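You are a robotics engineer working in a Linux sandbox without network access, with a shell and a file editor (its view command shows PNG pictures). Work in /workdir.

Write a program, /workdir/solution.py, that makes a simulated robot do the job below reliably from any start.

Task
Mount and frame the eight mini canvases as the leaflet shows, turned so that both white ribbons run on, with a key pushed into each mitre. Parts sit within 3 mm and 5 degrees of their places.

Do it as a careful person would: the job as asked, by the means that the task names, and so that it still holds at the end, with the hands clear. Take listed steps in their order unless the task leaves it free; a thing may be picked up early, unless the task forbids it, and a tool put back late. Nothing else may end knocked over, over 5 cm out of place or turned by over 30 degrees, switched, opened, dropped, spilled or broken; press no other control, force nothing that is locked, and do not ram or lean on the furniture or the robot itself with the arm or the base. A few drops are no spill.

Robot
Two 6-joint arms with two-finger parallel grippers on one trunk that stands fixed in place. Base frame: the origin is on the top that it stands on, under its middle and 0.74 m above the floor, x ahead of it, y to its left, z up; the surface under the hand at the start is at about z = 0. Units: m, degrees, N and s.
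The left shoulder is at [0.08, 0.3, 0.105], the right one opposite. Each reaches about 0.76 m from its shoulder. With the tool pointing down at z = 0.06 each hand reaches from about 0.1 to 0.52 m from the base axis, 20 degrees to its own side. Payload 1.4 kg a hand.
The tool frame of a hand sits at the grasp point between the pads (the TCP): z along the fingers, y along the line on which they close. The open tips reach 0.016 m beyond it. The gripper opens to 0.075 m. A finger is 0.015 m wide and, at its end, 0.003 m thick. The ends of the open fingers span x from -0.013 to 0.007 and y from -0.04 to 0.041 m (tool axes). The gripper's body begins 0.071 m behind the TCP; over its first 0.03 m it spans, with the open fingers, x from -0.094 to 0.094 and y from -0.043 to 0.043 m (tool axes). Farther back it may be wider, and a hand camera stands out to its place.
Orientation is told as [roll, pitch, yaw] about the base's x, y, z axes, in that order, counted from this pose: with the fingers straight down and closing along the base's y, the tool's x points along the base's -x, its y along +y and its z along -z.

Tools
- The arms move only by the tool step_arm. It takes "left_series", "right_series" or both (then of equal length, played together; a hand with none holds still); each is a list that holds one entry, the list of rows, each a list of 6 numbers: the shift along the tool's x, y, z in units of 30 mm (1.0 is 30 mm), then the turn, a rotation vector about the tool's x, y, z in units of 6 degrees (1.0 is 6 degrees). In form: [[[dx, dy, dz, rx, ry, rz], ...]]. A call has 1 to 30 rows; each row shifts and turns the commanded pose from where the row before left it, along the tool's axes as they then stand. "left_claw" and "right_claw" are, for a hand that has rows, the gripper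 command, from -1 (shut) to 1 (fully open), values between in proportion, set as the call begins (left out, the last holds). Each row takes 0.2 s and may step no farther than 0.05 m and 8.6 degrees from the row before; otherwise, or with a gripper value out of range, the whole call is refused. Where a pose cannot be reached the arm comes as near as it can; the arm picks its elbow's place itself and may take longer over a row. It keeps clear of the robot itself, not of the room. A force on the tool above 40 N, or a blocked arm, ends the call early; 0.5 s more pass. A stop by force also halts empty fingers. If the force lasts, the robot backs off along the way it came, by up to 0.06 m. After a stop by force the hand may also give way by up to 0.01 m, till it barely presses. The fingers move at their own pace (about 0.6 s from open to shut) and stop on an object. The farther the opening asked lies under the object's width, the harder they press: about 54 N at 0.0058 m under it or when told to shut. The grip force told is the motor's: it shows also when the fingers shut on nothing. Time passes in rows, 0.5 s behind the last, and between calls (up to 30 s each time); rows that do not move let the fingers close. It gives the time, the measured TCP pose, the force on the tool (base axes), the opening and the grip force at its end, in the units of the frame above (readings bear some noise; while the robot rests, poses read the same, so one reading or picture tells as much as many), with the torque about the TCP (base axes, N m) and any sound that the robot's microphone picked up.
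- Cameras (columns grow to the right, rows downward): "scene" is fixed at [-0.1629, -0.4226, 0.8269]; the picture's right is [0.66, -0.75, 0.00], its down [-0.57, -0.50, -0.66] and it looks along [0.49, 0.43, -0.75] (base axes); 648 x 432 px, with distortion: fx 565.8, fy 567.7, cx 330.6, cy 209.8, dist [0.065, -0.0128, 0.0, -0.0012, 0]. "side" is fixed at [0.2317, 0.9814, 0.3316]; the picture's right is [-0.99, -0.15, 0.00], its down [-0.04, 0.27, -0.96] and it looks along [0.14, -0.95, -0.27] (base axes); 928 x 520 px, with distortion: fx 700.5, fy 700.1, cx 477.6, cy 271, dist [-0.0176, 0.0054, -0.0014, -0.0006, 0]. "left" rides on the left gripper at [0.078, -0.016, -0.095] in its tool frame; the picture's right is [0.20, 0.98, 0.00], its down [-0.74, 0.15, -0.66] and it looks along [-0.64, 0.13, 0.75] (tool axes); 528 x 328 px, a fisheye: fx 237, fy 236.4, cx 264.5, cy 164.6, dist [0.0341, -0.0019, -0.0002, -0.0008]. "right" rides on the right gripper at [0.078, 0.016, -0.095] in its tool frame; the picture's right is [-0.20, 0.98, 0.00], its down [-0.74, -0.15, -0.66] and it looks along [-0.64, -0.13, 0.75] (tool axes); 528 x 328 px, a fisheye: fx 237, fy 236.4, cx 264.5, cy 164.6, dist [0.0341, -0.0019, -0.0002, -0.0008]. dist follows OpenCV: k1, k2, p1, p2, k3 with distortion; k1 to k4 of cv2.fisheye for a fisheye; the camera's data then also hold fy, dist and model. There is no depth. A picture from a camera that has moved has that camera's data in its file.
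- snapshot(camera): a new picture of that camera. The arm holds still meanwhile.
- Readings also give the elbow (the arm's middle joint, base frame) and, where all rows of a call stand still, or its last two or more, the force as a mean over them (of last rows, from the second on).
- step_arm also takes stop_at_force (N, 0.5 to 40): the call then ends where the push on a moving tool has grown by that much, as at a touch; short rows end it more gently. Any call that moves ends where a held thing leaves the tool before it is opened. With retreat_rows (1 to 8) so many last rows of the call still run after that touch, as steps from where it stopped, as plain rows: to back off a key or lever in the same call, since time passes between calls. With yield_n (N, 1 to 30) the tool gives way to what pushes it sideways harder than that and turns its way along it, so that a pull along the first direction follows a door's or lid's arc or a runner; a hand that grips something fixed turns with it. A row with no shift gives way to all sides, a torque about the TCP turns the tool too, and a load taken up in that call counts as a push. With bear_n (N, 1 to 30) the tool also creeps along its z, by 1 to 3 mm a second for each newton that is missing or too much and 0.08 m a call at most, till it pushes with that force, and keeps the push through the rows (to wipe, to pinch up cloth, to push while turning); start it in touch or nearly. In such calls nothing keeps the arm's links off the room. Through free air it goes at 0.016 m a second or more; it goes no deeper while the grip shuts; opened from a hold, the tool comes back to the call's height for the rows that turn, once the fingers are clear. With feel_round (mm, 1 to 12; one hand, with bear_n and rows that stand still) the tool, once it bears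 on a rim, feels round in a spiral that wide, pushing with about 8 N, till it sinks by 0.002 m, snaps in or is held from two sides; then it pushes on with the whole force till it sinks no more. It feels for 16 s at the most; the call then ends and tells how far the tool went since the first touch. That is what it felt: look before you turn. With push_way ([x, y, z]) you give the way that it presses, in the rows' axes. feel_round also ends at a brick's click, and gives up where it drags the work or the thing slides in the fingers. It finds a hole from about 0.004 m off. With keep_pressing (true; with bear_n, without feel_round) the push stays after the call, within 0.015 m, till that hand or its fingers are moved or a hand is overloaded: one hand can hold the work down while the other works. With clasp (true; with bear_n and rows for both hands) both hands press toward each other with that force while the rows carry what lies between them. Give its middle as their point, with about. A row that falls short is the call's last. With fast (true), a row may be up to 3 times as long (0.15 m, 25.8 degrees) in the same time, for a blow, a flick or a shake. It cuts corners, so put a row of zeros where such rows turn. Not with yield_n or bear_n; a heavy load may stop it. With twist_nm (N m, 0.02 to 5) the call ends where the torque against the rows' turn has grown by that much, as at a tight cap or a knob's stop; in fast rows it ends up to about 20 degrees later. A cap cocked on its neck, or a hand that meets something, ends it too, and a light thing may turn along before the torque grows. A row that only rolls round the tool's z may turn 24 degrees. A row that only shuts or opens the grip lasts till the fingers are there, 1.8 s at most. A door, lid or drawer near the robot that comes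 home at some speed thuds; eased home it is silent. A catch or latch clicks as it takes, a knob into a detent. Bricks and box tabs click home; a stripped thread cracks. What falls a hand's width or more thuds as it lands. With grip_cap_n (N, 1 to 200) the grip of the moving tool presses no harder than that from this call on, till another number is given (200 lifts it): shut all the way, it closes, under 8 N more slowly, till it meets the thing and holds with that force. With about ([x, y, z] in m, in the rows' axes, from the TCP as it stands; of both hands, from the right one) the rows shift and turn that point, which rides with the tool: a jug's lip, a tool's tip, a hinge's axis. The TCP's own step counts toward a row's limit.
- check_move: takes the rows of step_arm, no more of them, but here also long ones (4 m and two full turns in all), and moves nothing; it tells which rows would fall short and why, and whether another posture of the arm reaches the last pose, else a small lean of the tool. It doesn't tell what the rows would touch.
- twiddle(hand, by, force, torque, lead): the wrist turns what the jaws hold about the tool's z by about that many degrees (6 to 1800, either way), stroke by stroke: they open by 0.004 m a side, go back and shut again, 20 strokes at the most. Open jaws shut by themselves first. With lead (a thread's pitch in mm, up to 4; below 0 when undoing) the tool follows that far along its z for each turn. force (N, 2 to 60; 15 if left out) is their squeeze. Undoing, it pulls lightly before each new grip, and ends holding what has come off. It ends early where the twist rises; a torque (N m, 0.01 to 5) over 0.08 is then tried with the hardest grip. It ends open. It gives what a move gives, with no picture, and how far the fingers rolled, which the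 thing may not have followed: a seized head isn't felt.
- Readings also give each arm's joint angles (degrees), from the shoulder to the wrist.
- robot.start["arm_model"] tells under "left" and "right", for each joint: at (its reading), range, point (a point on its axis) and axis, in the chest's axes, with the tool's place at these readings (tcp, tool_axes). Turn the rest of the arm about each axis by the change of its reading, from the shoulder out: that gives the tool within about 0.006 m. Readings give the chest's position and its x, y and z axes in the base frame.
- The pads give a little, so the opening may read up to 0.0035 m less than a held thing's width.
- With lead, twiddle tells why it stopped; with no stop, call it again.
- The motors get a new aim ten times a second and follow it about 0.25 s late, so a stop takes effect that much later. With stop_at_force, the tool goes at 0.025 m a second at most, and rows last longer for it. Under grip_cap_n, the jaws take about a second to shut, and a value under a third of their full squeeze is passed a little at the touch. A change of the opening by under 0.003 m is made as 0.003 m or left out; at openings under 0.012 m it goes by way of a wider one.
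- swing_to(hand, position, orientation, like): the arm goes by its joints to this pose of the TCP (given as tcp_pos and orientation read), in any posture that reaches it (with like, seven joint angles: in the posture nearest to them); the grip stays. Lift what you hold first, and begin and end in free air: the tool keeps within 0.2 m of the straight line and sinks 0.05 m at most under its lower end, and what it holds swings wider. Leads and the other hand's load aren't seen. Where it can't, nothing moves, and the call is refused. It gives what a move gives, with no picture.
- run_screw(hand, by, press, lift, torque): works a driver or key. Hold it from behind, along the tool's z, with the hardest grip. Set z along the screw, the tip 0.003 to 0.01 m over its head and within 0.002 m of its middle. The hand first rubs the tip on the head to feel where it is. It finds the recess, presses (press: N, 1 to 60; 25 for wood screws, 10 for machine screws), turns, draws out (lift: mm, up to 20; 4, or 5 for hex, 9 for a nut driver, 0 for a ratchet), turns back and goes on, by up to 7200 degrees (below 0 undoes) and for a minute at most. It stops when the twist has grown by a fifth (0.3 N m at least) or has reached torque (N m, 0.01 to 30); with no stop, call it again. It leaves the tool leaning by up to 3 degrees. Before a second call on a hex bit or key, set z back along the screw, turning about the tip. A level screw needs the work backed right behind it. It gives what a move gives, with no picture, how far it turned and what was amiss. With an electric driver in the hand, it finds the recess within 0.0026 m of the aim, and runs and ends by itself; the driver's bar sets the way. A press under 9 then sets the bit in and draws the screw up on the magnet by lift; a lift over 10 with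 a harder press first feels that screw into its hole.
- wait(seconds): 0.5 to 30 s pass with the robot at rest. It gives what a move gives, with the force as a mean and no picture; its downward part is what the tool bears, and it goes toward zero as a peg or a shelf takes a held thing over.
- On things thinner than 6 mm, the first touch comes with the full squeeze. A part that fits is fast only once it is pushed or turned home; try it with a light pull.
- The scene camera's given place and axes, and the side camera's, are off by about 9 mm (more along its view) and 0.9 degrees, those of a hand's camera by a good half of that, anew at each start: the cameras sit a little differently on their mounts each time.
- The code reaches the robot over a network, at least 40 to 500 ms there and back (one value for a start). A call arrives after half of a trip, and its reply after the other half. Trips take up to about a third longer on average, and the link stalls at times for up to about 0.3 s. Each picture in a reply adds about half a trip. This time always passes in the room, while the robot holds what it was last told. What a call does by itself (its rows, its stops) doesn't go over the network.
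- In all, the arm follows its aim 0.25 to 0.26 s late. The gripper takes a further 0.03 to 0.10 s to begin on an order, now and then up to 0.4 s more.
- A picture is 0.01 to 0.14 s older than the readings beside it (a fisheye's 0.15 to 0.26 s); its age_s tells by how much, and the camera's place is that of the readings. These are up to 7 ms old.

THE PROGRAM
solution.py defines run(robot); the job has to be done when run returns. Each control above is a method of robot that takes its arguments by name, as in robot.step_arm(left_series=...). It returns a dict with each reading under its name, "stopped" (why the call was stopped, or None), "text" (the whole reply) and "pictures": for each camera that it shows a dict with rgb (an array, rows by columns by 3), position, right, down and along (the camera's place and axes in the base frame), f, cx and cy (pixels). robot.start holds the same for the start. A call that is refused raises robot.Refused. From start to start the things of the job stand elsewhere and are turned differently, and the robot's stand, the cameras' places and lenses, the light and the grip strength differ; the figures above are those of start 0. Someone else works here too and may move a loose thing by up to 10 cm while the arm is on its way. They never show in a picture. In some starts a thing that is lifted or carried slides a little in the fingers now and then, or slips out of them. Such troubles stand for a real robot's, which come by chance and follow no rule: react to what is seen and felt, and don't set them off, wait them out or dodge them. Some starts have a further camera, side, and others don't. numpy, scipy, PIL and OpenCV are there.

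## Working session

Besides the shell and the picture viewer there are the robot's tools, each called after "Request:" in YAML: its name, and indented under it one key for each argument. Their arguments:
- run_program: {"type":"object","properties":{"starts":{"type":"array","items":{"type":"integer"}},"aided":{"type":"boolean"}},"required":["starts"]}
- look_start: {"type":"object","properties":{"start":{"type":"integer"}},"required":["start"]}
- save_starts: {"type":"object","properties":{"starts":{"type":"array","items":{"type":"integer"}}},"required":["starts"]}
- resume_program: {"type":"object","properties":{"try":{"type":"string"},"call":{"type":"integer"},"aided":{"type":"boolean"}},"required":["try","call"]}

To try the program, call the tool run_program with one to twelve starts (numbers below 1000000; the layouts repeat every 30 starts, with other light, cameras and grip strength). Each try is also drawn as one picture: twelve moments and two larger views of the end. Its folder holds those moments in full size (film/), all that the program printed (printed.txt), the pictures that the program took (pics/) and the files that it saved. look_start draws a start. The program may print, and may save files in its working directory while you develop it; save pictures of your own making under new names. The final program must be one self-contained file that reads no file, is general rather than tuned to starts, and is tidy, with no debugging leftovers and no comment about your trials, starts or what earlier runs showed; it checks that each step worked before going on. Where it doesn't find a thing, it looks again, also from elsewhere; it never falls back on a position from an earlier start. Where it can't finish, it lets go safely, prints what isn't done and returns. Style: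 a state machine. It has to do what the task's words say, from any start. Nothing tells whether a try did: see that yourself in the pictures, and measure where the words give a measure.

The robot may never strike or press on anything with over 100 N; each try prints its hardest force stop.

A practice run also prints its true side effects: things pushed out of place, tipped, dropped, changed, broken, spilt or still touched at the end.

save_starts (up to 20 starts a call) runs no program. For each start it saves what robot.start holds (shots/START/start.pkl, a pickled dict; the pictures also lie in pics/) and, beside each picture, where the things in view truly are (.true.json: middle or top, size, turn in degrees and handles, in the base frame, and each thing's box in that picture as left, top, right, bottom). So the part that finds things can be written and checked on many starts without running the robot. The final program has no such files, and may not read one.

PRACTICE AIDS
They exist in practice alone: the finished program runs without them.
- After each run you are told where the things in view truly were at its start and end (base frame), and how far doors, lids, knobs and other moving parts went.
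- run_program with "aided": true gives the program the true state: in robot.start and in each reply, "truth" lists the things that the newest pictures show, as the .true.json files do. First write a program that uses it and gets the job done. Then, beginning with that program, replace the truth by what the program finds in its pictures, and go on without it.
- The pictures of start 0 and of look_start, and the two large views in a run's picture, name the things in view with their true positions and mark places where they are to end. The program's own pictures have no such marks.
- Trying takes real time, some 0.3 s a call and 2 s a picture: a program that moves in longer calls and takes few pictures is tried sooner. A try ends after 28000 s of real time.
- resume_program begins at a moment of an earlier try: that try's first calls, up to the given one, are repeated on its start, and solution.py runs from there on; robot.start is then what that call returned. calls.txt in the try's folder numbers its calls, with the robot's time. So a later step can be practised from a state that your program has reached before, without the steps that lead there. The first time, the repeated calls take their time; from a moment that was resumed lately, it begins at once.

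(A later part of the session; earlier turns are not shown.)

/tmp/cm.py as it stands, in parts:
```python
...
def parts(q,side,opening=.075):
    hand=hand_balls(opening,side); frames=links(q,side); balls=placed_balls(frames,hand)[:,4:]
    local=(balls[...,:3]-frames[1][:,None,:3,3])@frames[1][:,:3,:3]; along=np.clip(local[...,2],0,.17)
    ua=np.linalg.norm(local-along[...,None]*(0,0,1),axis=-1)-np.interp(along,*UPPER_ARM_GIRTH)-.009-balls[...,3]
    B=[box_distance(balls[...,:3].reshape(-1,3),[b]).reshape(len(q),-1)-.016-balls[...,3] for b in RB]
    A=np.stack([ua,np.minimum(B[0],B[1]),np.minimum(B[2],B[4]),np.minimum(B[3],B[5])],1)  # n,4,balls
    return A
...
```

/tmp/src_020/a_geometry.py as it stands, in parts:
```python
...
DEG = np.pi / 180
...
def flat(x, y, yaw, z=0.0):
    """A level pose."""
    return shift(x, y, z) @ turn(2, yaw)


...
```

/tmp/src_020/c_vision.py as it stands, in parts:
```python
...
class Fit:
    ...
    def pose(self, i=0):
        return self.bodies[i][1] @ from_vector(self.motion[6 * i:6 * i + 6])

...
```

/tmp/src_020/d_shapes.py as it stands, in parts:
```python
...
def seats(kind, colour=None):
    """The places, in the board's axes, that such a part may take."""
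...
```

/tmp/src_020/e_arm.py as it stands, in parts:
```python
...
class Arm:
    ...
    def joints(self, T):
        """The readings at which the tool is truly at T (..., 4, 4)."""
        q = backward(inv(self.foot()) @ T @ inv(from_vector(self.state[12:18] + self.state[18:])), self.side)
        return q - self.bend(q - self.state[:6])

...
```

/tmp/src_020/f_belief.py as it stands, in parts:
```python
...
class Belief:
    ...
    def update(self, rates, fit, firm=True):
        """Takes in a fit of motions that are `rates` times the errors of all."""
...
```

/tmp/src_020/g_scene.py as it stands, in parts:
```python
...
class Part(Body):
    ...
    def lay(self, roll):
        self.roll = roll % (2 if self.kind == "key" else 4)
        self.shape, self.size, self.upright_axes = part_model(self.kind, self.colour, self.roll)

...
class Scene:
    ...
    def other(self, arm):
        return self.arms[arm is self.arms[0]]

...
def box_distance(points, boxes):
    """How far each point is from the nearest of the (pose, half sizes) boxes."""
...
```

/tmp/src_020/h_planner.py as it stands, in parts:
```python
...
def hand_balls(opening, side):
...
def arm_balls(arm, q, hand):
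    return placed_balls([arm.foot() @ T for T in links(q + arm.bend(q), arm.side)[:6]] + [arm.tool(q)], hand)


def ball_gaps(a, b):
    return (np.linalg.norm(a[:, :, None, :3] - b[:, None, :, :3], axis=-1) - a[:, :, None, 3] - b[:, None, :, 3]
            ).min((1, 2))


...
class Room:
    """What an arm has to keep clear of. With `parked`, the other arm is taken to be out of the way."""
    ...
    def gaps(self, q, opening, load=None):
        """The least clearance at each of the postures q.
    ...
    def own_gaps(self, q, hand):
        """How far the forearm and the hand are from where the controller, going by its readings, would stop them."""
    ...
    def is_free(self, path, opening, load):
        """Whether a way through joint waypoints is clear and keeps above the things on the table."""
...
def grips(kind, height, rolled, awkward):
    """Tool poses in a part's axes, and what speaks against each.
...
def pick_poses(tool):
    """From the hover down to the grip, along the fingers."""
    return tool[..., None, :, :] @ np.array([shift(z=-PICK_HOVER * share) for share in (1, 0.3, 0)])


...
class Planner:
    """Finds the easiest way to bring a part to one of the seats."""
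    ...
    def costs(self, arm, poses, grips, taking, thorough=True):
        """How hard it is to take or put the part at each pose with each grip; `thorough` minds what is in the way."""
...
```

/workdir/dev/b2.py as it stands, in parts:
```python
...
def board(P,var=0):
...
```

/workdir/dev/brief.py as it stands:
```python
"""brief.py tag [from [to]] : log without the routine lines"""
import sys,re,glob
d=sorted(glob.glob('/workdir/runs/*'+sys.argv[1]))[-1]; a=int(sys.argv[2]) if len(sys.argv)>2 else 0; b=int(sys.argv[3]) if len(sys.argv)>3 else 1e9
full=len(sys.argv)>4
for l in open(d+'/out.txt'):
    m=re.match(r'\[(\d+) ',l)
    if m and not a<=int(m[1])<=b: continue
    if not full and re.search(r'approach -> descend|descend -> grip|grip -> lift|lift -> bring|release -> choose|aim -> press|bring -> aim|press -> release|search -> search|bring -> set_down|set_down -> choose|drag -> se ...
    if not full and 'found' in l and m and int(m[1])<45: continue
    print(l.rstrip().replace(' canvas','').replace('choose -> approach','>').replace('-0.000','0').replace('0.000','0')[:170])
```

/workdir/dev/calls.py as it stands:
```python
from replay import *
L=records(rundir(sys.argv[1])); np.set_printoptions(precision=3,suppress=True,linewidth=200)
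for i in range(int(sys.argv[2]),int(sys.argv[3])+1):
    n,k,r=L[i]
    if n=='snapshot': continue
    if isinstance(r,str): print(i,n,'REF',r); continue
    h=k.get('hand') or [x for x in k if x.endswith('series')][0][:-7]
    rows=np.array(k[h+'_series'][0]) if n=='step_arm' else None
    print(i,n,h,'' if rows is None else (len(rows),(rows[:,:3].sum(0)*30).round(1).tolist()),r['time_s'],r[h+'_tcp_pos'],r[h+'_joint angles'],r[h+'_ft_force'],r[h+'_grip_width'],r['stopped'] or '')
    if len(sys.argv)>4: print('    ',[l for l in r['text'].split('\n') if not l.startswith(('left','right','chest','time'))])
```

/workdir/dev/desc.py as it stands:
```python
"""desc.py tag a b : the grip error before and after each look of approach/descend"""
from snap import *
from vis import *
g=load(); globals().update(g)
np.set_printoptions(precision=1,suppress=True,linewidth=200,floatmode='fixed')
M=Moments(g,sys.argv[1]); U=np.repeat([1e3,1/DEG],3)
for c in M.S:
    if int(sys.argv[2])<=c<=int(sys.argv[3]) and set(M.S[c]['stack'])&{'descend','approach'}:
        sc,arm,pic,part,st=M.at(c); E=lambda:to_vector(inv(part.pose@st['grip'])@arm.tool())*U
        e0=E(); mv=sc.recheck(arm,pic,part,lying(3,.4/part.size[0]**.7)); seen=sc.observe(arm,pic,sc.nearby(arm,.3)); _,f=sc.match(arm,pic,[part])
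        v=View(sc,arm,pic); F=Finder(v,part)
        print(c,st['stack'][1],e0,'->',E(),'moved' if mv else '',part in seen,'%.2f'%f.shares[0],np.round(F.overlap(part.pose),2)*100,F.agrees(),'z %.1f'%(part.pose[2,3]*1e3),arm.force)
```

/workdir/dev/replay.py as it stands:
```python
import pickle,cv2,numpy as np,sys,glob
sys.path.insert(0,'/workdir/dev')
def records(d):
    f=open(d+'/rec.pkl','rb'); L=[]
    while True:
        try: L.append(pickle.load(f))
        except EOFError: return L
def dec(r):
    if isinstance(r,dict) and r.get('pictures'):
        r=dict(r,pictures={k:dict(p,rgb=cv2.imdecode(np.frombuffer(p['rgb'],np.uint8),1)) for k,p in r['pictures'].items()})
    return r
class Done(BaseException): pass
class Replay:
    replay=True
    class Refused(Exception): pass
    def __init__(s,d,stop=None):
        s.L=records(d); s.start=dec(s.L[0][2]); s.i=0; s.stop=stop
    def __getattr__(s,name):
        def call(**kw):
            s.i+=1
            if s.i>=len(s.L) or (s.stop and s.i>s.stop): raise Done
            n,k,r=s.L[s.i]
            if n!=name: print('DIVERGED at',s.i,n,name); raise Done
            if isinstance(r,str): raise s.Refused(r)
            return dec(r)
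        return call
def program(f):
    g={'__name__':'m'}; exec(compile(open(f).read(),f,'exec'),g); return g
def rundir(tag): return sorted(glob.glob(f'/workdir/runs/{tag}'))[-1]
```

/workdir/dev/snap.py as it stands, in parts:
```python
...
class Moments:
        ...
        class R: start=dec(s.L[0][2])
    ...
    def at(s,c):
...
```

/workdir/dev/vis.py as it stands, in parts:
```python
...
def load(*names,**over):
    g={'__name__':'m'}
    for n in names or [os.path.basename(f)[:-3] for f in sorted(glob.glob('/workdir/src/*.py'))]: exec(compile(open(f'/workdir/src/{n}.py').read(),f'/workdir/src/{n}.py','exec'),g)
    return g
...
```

View /workdir/v/a.png

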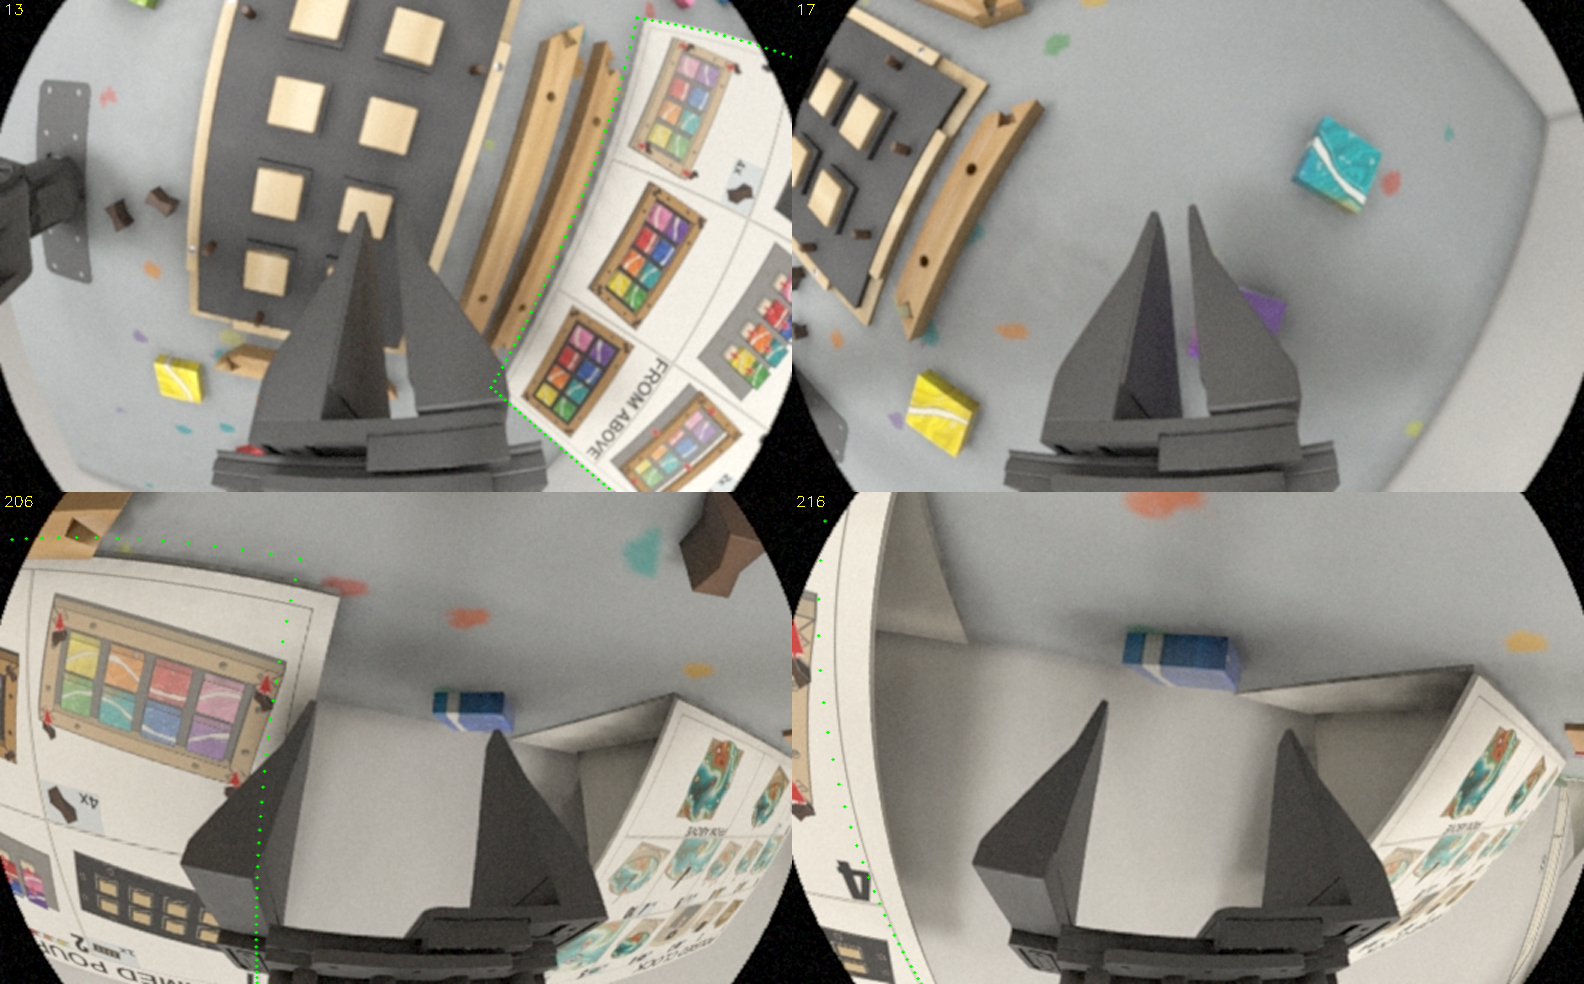

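```bash
cd /workdir/dev && export OMP_NUM_THREADS=1 OPENBLAS_NUM_THREADS=1 && cat > t9.py <<'E'
from snap import *
from vis import *
g=load(); globals().update(g)
np.set_printoptions(precision=3,suppress=True,linewidth=200)
M=Moments(g,'020_start78'); ims=[]
sc,arm,pic,part,st=M.at(203); R=Room(sc,arm)
L=M.L; q0=np.delete(L[204][2]['left_joint angles'],2)*DEG; q1=np.array([25,53,54,34,119,34])*DEG
q=np.linspace(q0,q1,18); h=hand_balls(.075,1)
print(R.gaps(q,.075)); print(R.own_gaps(q,h)); b=arm_balls(arm,q,h)
print(ball_gaps(b,R.other)); print((box_distance(b[...,:3].reshape(-1,3),R.tall).reshape(18,-1)-b[...,3]).min(1))
print((box_distance(b[...,:3].reshape(-1,3),R.low).reshape(18,-1)-b[...,3]).min(1))
print(R.is_free([q0,q1],.075,None), sc.other(arm).q/DEG)
E
python t9.py; python brief.py 020_start78 200 215
```

```text
[-0.003  0.002  0.016  0.022  0.019  0.024  0.028  0.029  0.028  0.029  0.029  0.027  0.008 -0.009 -0.001  0.007  0.019  0.025]
[0.087 0.087 0.087 0.087 0.087 0.087 0.087 0.087 0.087 0.087 0.087 0.087 0.087 0.087 0.087 0.087 0.087 0.087]
[0.007 0.012 0.026 0.045 0.066 0.089 0.113 0.137 0.161 0.185 0.208 0.227 0.247 0.267 0.287 0.307 0.325 0.343]
[ 0.261  0.238  0.215  0.192  0.17   0.147  0.126  0.105  0.085  0.065  0.046  0.027  0.008 -0.009 -0.001  0.007  0.019  0.026]
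[0.029 0.027 0.025 0.022 0.019 0.024 0.028 0.031 0.028 0.029 0.034 0.043 0.038 0.031 0.032 0.04  0.028 0.025]
False [  0.196 -30.135 100.118  69.539  89.987  -0.096]
[203 333s] > blue (0.664 0.108 0 y-139 t0) left cost 2.54 pitch 48 STAGE (0.219 0.057 0.003 y124 t0) sb0
[210 355s] !! descend Interrupted stopped in row 21 (left hand): the force on the tool passed its limit at 41 N (the readings are from after the stop); the commanded pose
[213 359s] recover -> search
[213 359s] > blue (0.664 0.112 0 y-138 t0) left cost 2.64 pitch 48 STAGE (0.159 -0.125 0.003 y94 t0) sb1
```

```bash
cd /workdir/dev && export OMP_NUM_THREADS=1 OPENBLAS_NUM_THREADS=1 && python brief.py 020_start73 | grep -n "key\|!!\|lose\|Not" | tail -40; cat shots.py fv.py
```

```text
38:[426 707s] > key (0.327 -0.456 0 y74 t0) right cost 0.01 pitch 0 seat (0.236 -0.267 0.028 y134 t0) sb0
39:[449 742s] > key (0.309 -0.502 0 y27 t0) right cost 0.02 pitch 0 seat (0.241 0.022 0.028 y44 t0) sb0
40:[475 780s] > key (0.383 0.182 0 y134 t0) left cost 0.45 pitch 0 seat (0.400 0.020 0.028 y-46 t0) sb0
41:[514 835s] > key (0.646 0.136 0 y145 t0) left cost 2.01 pitch 48 STAGE (0.119 -0.140 0.003 y93 t0) sb0
42:[523 849s] !! grip Interrupted stopped in row 2 (left hand): the force on the tool passed its limit at 40 N (the readings are from after the stop); the commanded pose is 
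44:[526 852s] > key (0.645 0.137 -0.001 y146 t0) left cost 2.04 pitch 48 STAGE (0.119 -0.140 0.003 y93 t0) sb1
45:[529 859s]    LOST key False
48:[551 916s]    found key (0.654 0.150 0 y-34 t0) fallen roll 1
49:[551 916s]    LOST key False
51:[553 933s]    found key (0.656 0.149 0 y-34 t0) fallen roll 1
52:[553 933s]    LOST key False
54:[555 948s]    found key (0.655 0.148 0 y-34 t0) fallen roll 1
55:[555 948s]    LOST key False
57:[557 963s]    found key (0.654 0.149 0 y-34 t0) fallen roll 1
"""shots.py rundir ncols scale x0,y0,x1,y1 call..."""
from replay import *
from vis import *
L=records(rundir(sys.argv[1])); crop=[int(v) for v in sys.argv[4].split(',')]; ims=[]
for c in map(int,sys.argv[5:]):
    while L[c][0]!='snapshot': c+=1
    p=list(dec(L[c][2])['pictures'].values())[0]
    ims.append(draw(p['rgb'],[],float(sys.argv[3]),crop,text=str(c)))
tile(ims,int(sys.argv[2]),'/workdir/v/a.png')
"""fv.py ncols scale w h tag:call[:partname]... : fit of the part in hand/at hand, cropped round it"""
from snap import *
from vis import *
g=load(); globals().update(g)
Ms={}; ims=[]; w,h=int(sys.argv[3]),int(sys.argv[4])
for a in sys.argv[5:]:
    tag,c,*nm=a.split(':'); c=int(c); M=Ms[tag]=Ms.get(tag) or Moments(g,tag)
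    while c not in M.S: c+=1
    sc,arm,pic,part,st=M.at(c)
    bodies=sc.nearby(arm) if nm==['all'] else [part]
    _,fit=sc.match(arm,pic,bodies); u=pic.pixels(apply(part.place(),[(0,0,.008)]))[0]
    x0,y0=max(0,int(u[0]-w/2)),max(0,int(u[1]-h/2))
    ims.append(draw(pic.rgb,[] if nm==['raw'] else dots(fit),float(sys.argv[2]),(x0,y0,x0+w,y0+h),text=a.split('_')[1]+' %.2f'%fit.shares[bodies.index(part)]))
tile(ims,int(sys.argv[1]),'/workdir/v/a.png')
```

```bash
cd /workdir/dev && export OMP_NUM_THREADS=1 OPENBLAS_NUM_THREADS=1 && python calls.py 020_start73 515 530; python desc.py 020_start73 514 530; python shots.py 020_start73 2 4 170,70,370,190 517 519 521 528 529 531
```

```text
515 swing_to left  836.9 [0.4052, 0.0172, 0.0952] [45.9, 39.7, 0.0, 58.3, 81.3, 92.3, -91.0] [0.2, 0.5, -0.6] 0.0298 
516 step_arm left (21, [153.6, 182.3, 58.9]) 841.8 [0.608, 0.1636, 0.0605] [10.7, 36.6, 0.0, 81.3, 16.1, 74.3, -17.4] [0.6, -0.8, 2.0] 0.0298 
518 step_arm left (6, [-16.9, 1.8, 27.8]) 844.2 [0.6249, 0.1518, 0.0394] [11.7, 42.1, 0.0, 77.0, 14.6, 75.0, -16.4] [-5.7, 1.1, -0.5] 0.0298 
520 step_arm left (5, [-0.3, -4.1, 20.3]) 846.3 [0.637, 0.1408, 0.0274] [12.6, 46.1, 0.0, 72.9, 14.3, 75.7, -15.8] [-6.4, 1.6, 0.2] 0.0298 
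522 step_arm left (3, [2.8, -0.5, -10.3]) 847.8 [0.6503, 0.1376, 0.0483] [12.5, 45.6, 0.0, 71.5, 12.2, 75.4, -15.8] [1.7, 0.0, 1.2] 0.0 stopped in row 2 (left hand): the force on the tool passed its limit at 40 N (the readings are from after the stop); the commanded pose is now the measured one
523 swing_to left  848.7 [0.6505, 0.1379, 0.049] [12.5, 45.6, 0.0, 71.5, 12.2, 75.4, -15.8] [-0.3, 0.8, -0.3] 0.0 
524 swing_to left  849.6 [0.6505, 0.1379, 0.0491] [12.5, 45.5, 0.0, 71.5, 12.2, 75.4, -15.8] [-0.3, -0.3, -0.1] 0.0 
525 swing_to right  850.6 [0.2761, -0.3002, 0.2582] [0.0, -30.1, 0.0, 100.5, 70.4, 90.0, -0.2] [-1.0, -0.1, -2.6] 0.0298 
526 step_arm left (6, [-60.1, 5.4, -44.4]) 852.5 [0.6509, 0.1386, 0.0937] [12.4, 43.4, 0.0, 65.2, 20.2, 75.4, -15.8] [-0.2, 0.1, -3.1] 0.0 
527 swing_to left  857.3 [0.6511, 0.1387, 0.094] [12.4, 43.4, 0.0, 65.2, 20.2, 75.4, -15.8] [0.5, -1.0, -0.3] 0.0 
528 step_arm left (6, [39.0, -4.2, -32.8]) 859.2 [0.6061, 0.1622, 0.063] [10.9, 35.9, 0.0, 82.0, 15.8, 74.2, -17.3] [5.7, -1.6, -0.1] 0.0291 
530 step_arm left (22, [-10.0, -89.4, -104.6]) 865.2 [0.5903, 0.1636, 0.2085] [4.0, 37.4, 0.0, 49.5, 63.0, 68.9, 104.5] [-5.8, -0.3, -4.3] 0.0122 
517 approach [  0.0  -0.5 -49.9  -0.2   0.3   0.1] -> [ -1.1  -0.4 -49.7  -0.0   0.2   0.3]  True 0.78 [87.0  0.0] True z -0.5 [ 0.6 -0.8  2.0]
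519 descend [  2.4   1.7 -20.7  -0.0   0.2  -0.2] -> [  2.1   2.2 -20.4  -0.0   0.2  -0.2]  True 0.90 [88.0  1.0] True z -0.5 [-5.7  1.1 -0.5]
521 descend [ 0.5  0.0 -0.2 -0.1  0.1 -0.1] -> [ 0.1  0.1 -0.3 -0.0  0.1 -0.0]  True 0.97 [89.0 -1.0] True z -0.5 [-6.4  1.6  0.2]
529 approach [ -1.5  -2.4 -50.7   0.2   0.1   0.3] -> [ -1.5  -2.4 -50.7   0.2   0.1   0.3]  False 0.04 [ 6.0 25.0] False z -0.5 [ 5.7 -1.6 -0.1]
```

View /workdir/v/a.png

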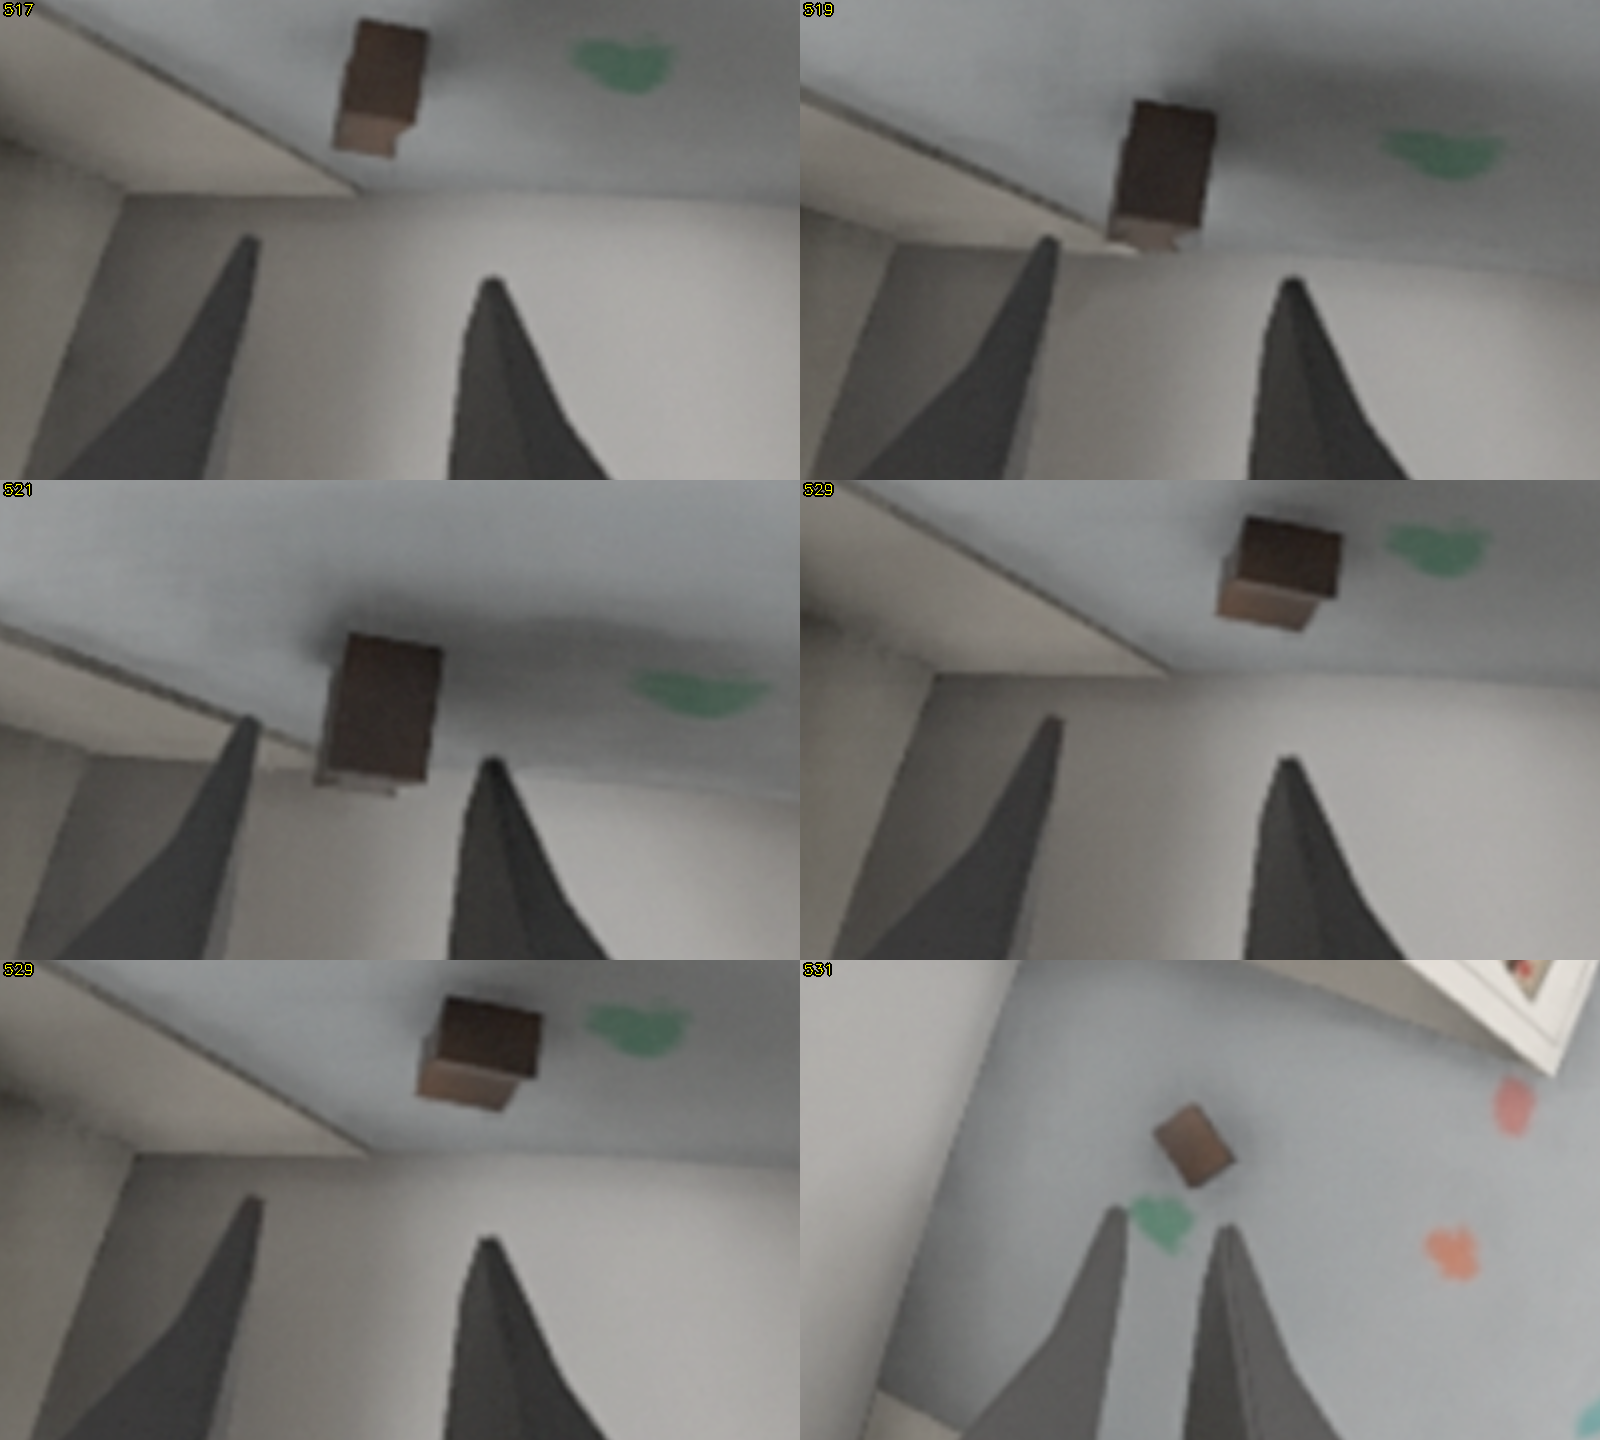

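```bash
cd /workdir/dev && export OMP_NUM_THREADS=1 OPENBLAS_NUM_THREADS=1 && cat > t9.py <<'E'
from snap import *
from vis import *
g=load(); globals().update(g)
np.set_printoptions(precision=3,suppress=True,linewidth=200)
M=Moments(g,'020_start73')
sc,arm,pic,part,st=M.at(551); part=sc.parts[-1] if sc.parts[-1].seat is None else [p for p in sc.parts if p.seat is None][0]
part.lay(1); part.pose=flat(.654,.15,-34*DEG); a=sc.arms[0]; print(a.state[6:9],sc.leaflet_places,sc.board.pose[:3,3])
for awk in(False,True):
    P=Planner(sc,part,seats('key'),awk)
    c0=P.costs(a,part.pose[None],P.grips,True,False)[0]; c=P.costs(a,part.pose[None],P.grips,True)[0]
    print(awk,len(c),np.isfinite(c0).sum(),np.isfinite(c).sum())
    ok=np.flatnonzero(np.isfinite(c0)); R=P.rooms[a]
    for i in ok[np.argsort(c0[ok]+P.grip_costs[ok])][:12]:
        T=part.pose@P.grips[i]; q=a.joints(pick_poses(T)); b=arm_balls(a,q,hand_balls(.03,1))
        print('tilt %.0f'%(np.arccos(-T[2,2])/DEG),T[:3,3],(q[-1]/DEG).round(),'%.2f %.2f'%(c0[i],c[i]),R.gaps(q,.03),'table %.4f'%(b[-1,:,2]-b[-1,:,3]).min(),'tall %.3f'%(box_distance(b[-1,:,:3],R.tall)-b[-1,:,3]).min())
E
python t9.py; grep -h "^.*> key.*pitch [234][0-9]" ../runs/0{16,17,18,19,20}*/out.txt | head -40
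```

```text
[ 0.006  0.008 -0.002] [-0.002  0.002] [ 0.318 -0.123 -0.   ]
False 264 18 8
tilt 36 [0.648 0.154 0.021] [ 12.  60.  42.  43.  79. -19.] 0.42 0.83 [0.029 0.009 0.004] table 0.0042 tall 0.004
tilt 43 [0.647 0.155 0.02 ] [ 11.  52.  61.  25.  77. -18.] 0.09 0.09 [0.024 0.019 0.012] table 0.0042 tall 0.012
tilt 48 [0.647 0.155 0.02 ] [ 11.  48.  71.  14.  75. -17.] 0.06 0.06 [0.02  0.027 0.01 ] table 0.0036 tall 0.018
tilt 36 [0.647 0.152 0.021] [14. 58. 47. 39. 89. -5.] 0.28 inf [ 0.018  0.002 -0.001] table 0.0042 tall -0.001
tilt 36 [0.647 0.151 0.021] [16. 58. 45. 40. 99.  9.] 0.33 inf [ 0.006 -0.003 -0.003] table 0.0042 tall -0.003
tilt 43 [0.646 0.153 0.02 ] [14. 50. 65. 21. 89. -4.] 0.04 0.52 [0.028 0.008 0.004] table 0.0042 tall 0.004
tilt 36 [0.647 0.149 0.021] [ 18.  63.  36.  48. 109.  23.] 0.64 inf [-0.006 -0.013 -0.011] table 0.0042 tall -0.011
tilt 43 [0.646 0.151 0.02 ] [ 16.  50.  64.  23. 101.   8.] 0.06 inf [ 0.016 -0.002 -0.003] table 0.0042 tall -0.003
tilt 43 [0.649 0.156 0.02 ] [  9.  57.  51.  36.  66. -32.] 0.28 0.28 [0.01  0.019 0.013] table 0.0042 tall 0.019
tilt 43 [0.646 0.148 0.02 ] [ 19.  54.  57.  30. 112.  22.] 0.17 inf [ 0.001 -0.014 -0.014] table 0.0042 tall -0.014
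tilt 36 [0.649 0.155 0.021] [ 10.  69.  24.  56.  70. -33.] 1.11 1.11 [0.021 0.018 0.011] table 0.0042 tall 0.011
tilt 48 [0.646 0.153 0.02 ] [14. 46. 75. 10. 88. -4.] 0.03 0.05 [0.027 0.013 0.007] table 0.0036 tall 0.007
True 5376 465 89
tilt 36 [0.648 0.154 0.021] [ 12.  60.  42.  43.  79. -19.] 0.42 0.83 [0.029 0.009 0.004] table 0.0042 tall 0.004
tilt 43 [0.647 0.155 0.02 ] [ 11.  52.  61.  25.  77. -18.] 0.09 0.09 [0.024 0.019 0.012] table 0.0042 tall 0.012
tilt 36 [0.648 0.154 0.023] [ 12.  60.  41.  44.  79. -19.] 0.44 0.84 [0.029 0.009 0.004] table 0.0068 tall 0.004
tilt 36 [0.644 0.157 0.021] [ 12.  58.  46.  41.  79. -19.] 0.32 0.34 [0.028 0.012 0.007] table 0.0042 tall 0.007
tilt 48 [0.647 0.155 0.02 ] [ 11.  48.  71.  14.  75. -17.] 0.06 0.06 [0.02  0.027 0.01 ] table 0.0036 tall 0.018
tilt 36 [0.647 0.152 0.021] [14. 58. 47. 39. 89. -5.] 0.28 inf [ 0.018  0.002 -0.001] table 0.0042 tall -0.001
tilt 43 [0.647 0.155 0.023] [ 11.  51.  61.  26.  77. -18.] 0.09 0.09 [0.025 0.02  0.012] table 0.0068 tall 0.012
tilt 23 [0.649 0.153 0.022] [  18.   59.   44.   54.   90. -105.] 0.36 inf [ 0.007 -0.02  -0.028] table -0.0001 tall -0.028
tilt 24 [0.648 0.153 0.022] [  19.   58.   47.   50.   96. -104.] 0.28 inf [ 0.003 -0.023 -0.035] table -0.0001 tall -0.035
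tilt 36 [0.652 0.151 0.021] [ 12.  62.  38.  45.  79. -18.] 0.54 1.34 [0.025 0.006 0.001] table 0.0042 tall 0.001
tilt 26 [0.648 0.152 0.022] [  21.   58.   50.   48.  101. -103.] 0.24 inf [-0.001 -0.024 -0.037] table -0.0001 tall -0.037
tilt 22 [0.65  0.154 0.021] [  16.   62.   38.   58.   85. -107.] 0.52 inf [-0.006 -0.014 -0.02 ] table -0.0001 tall -0.020
```

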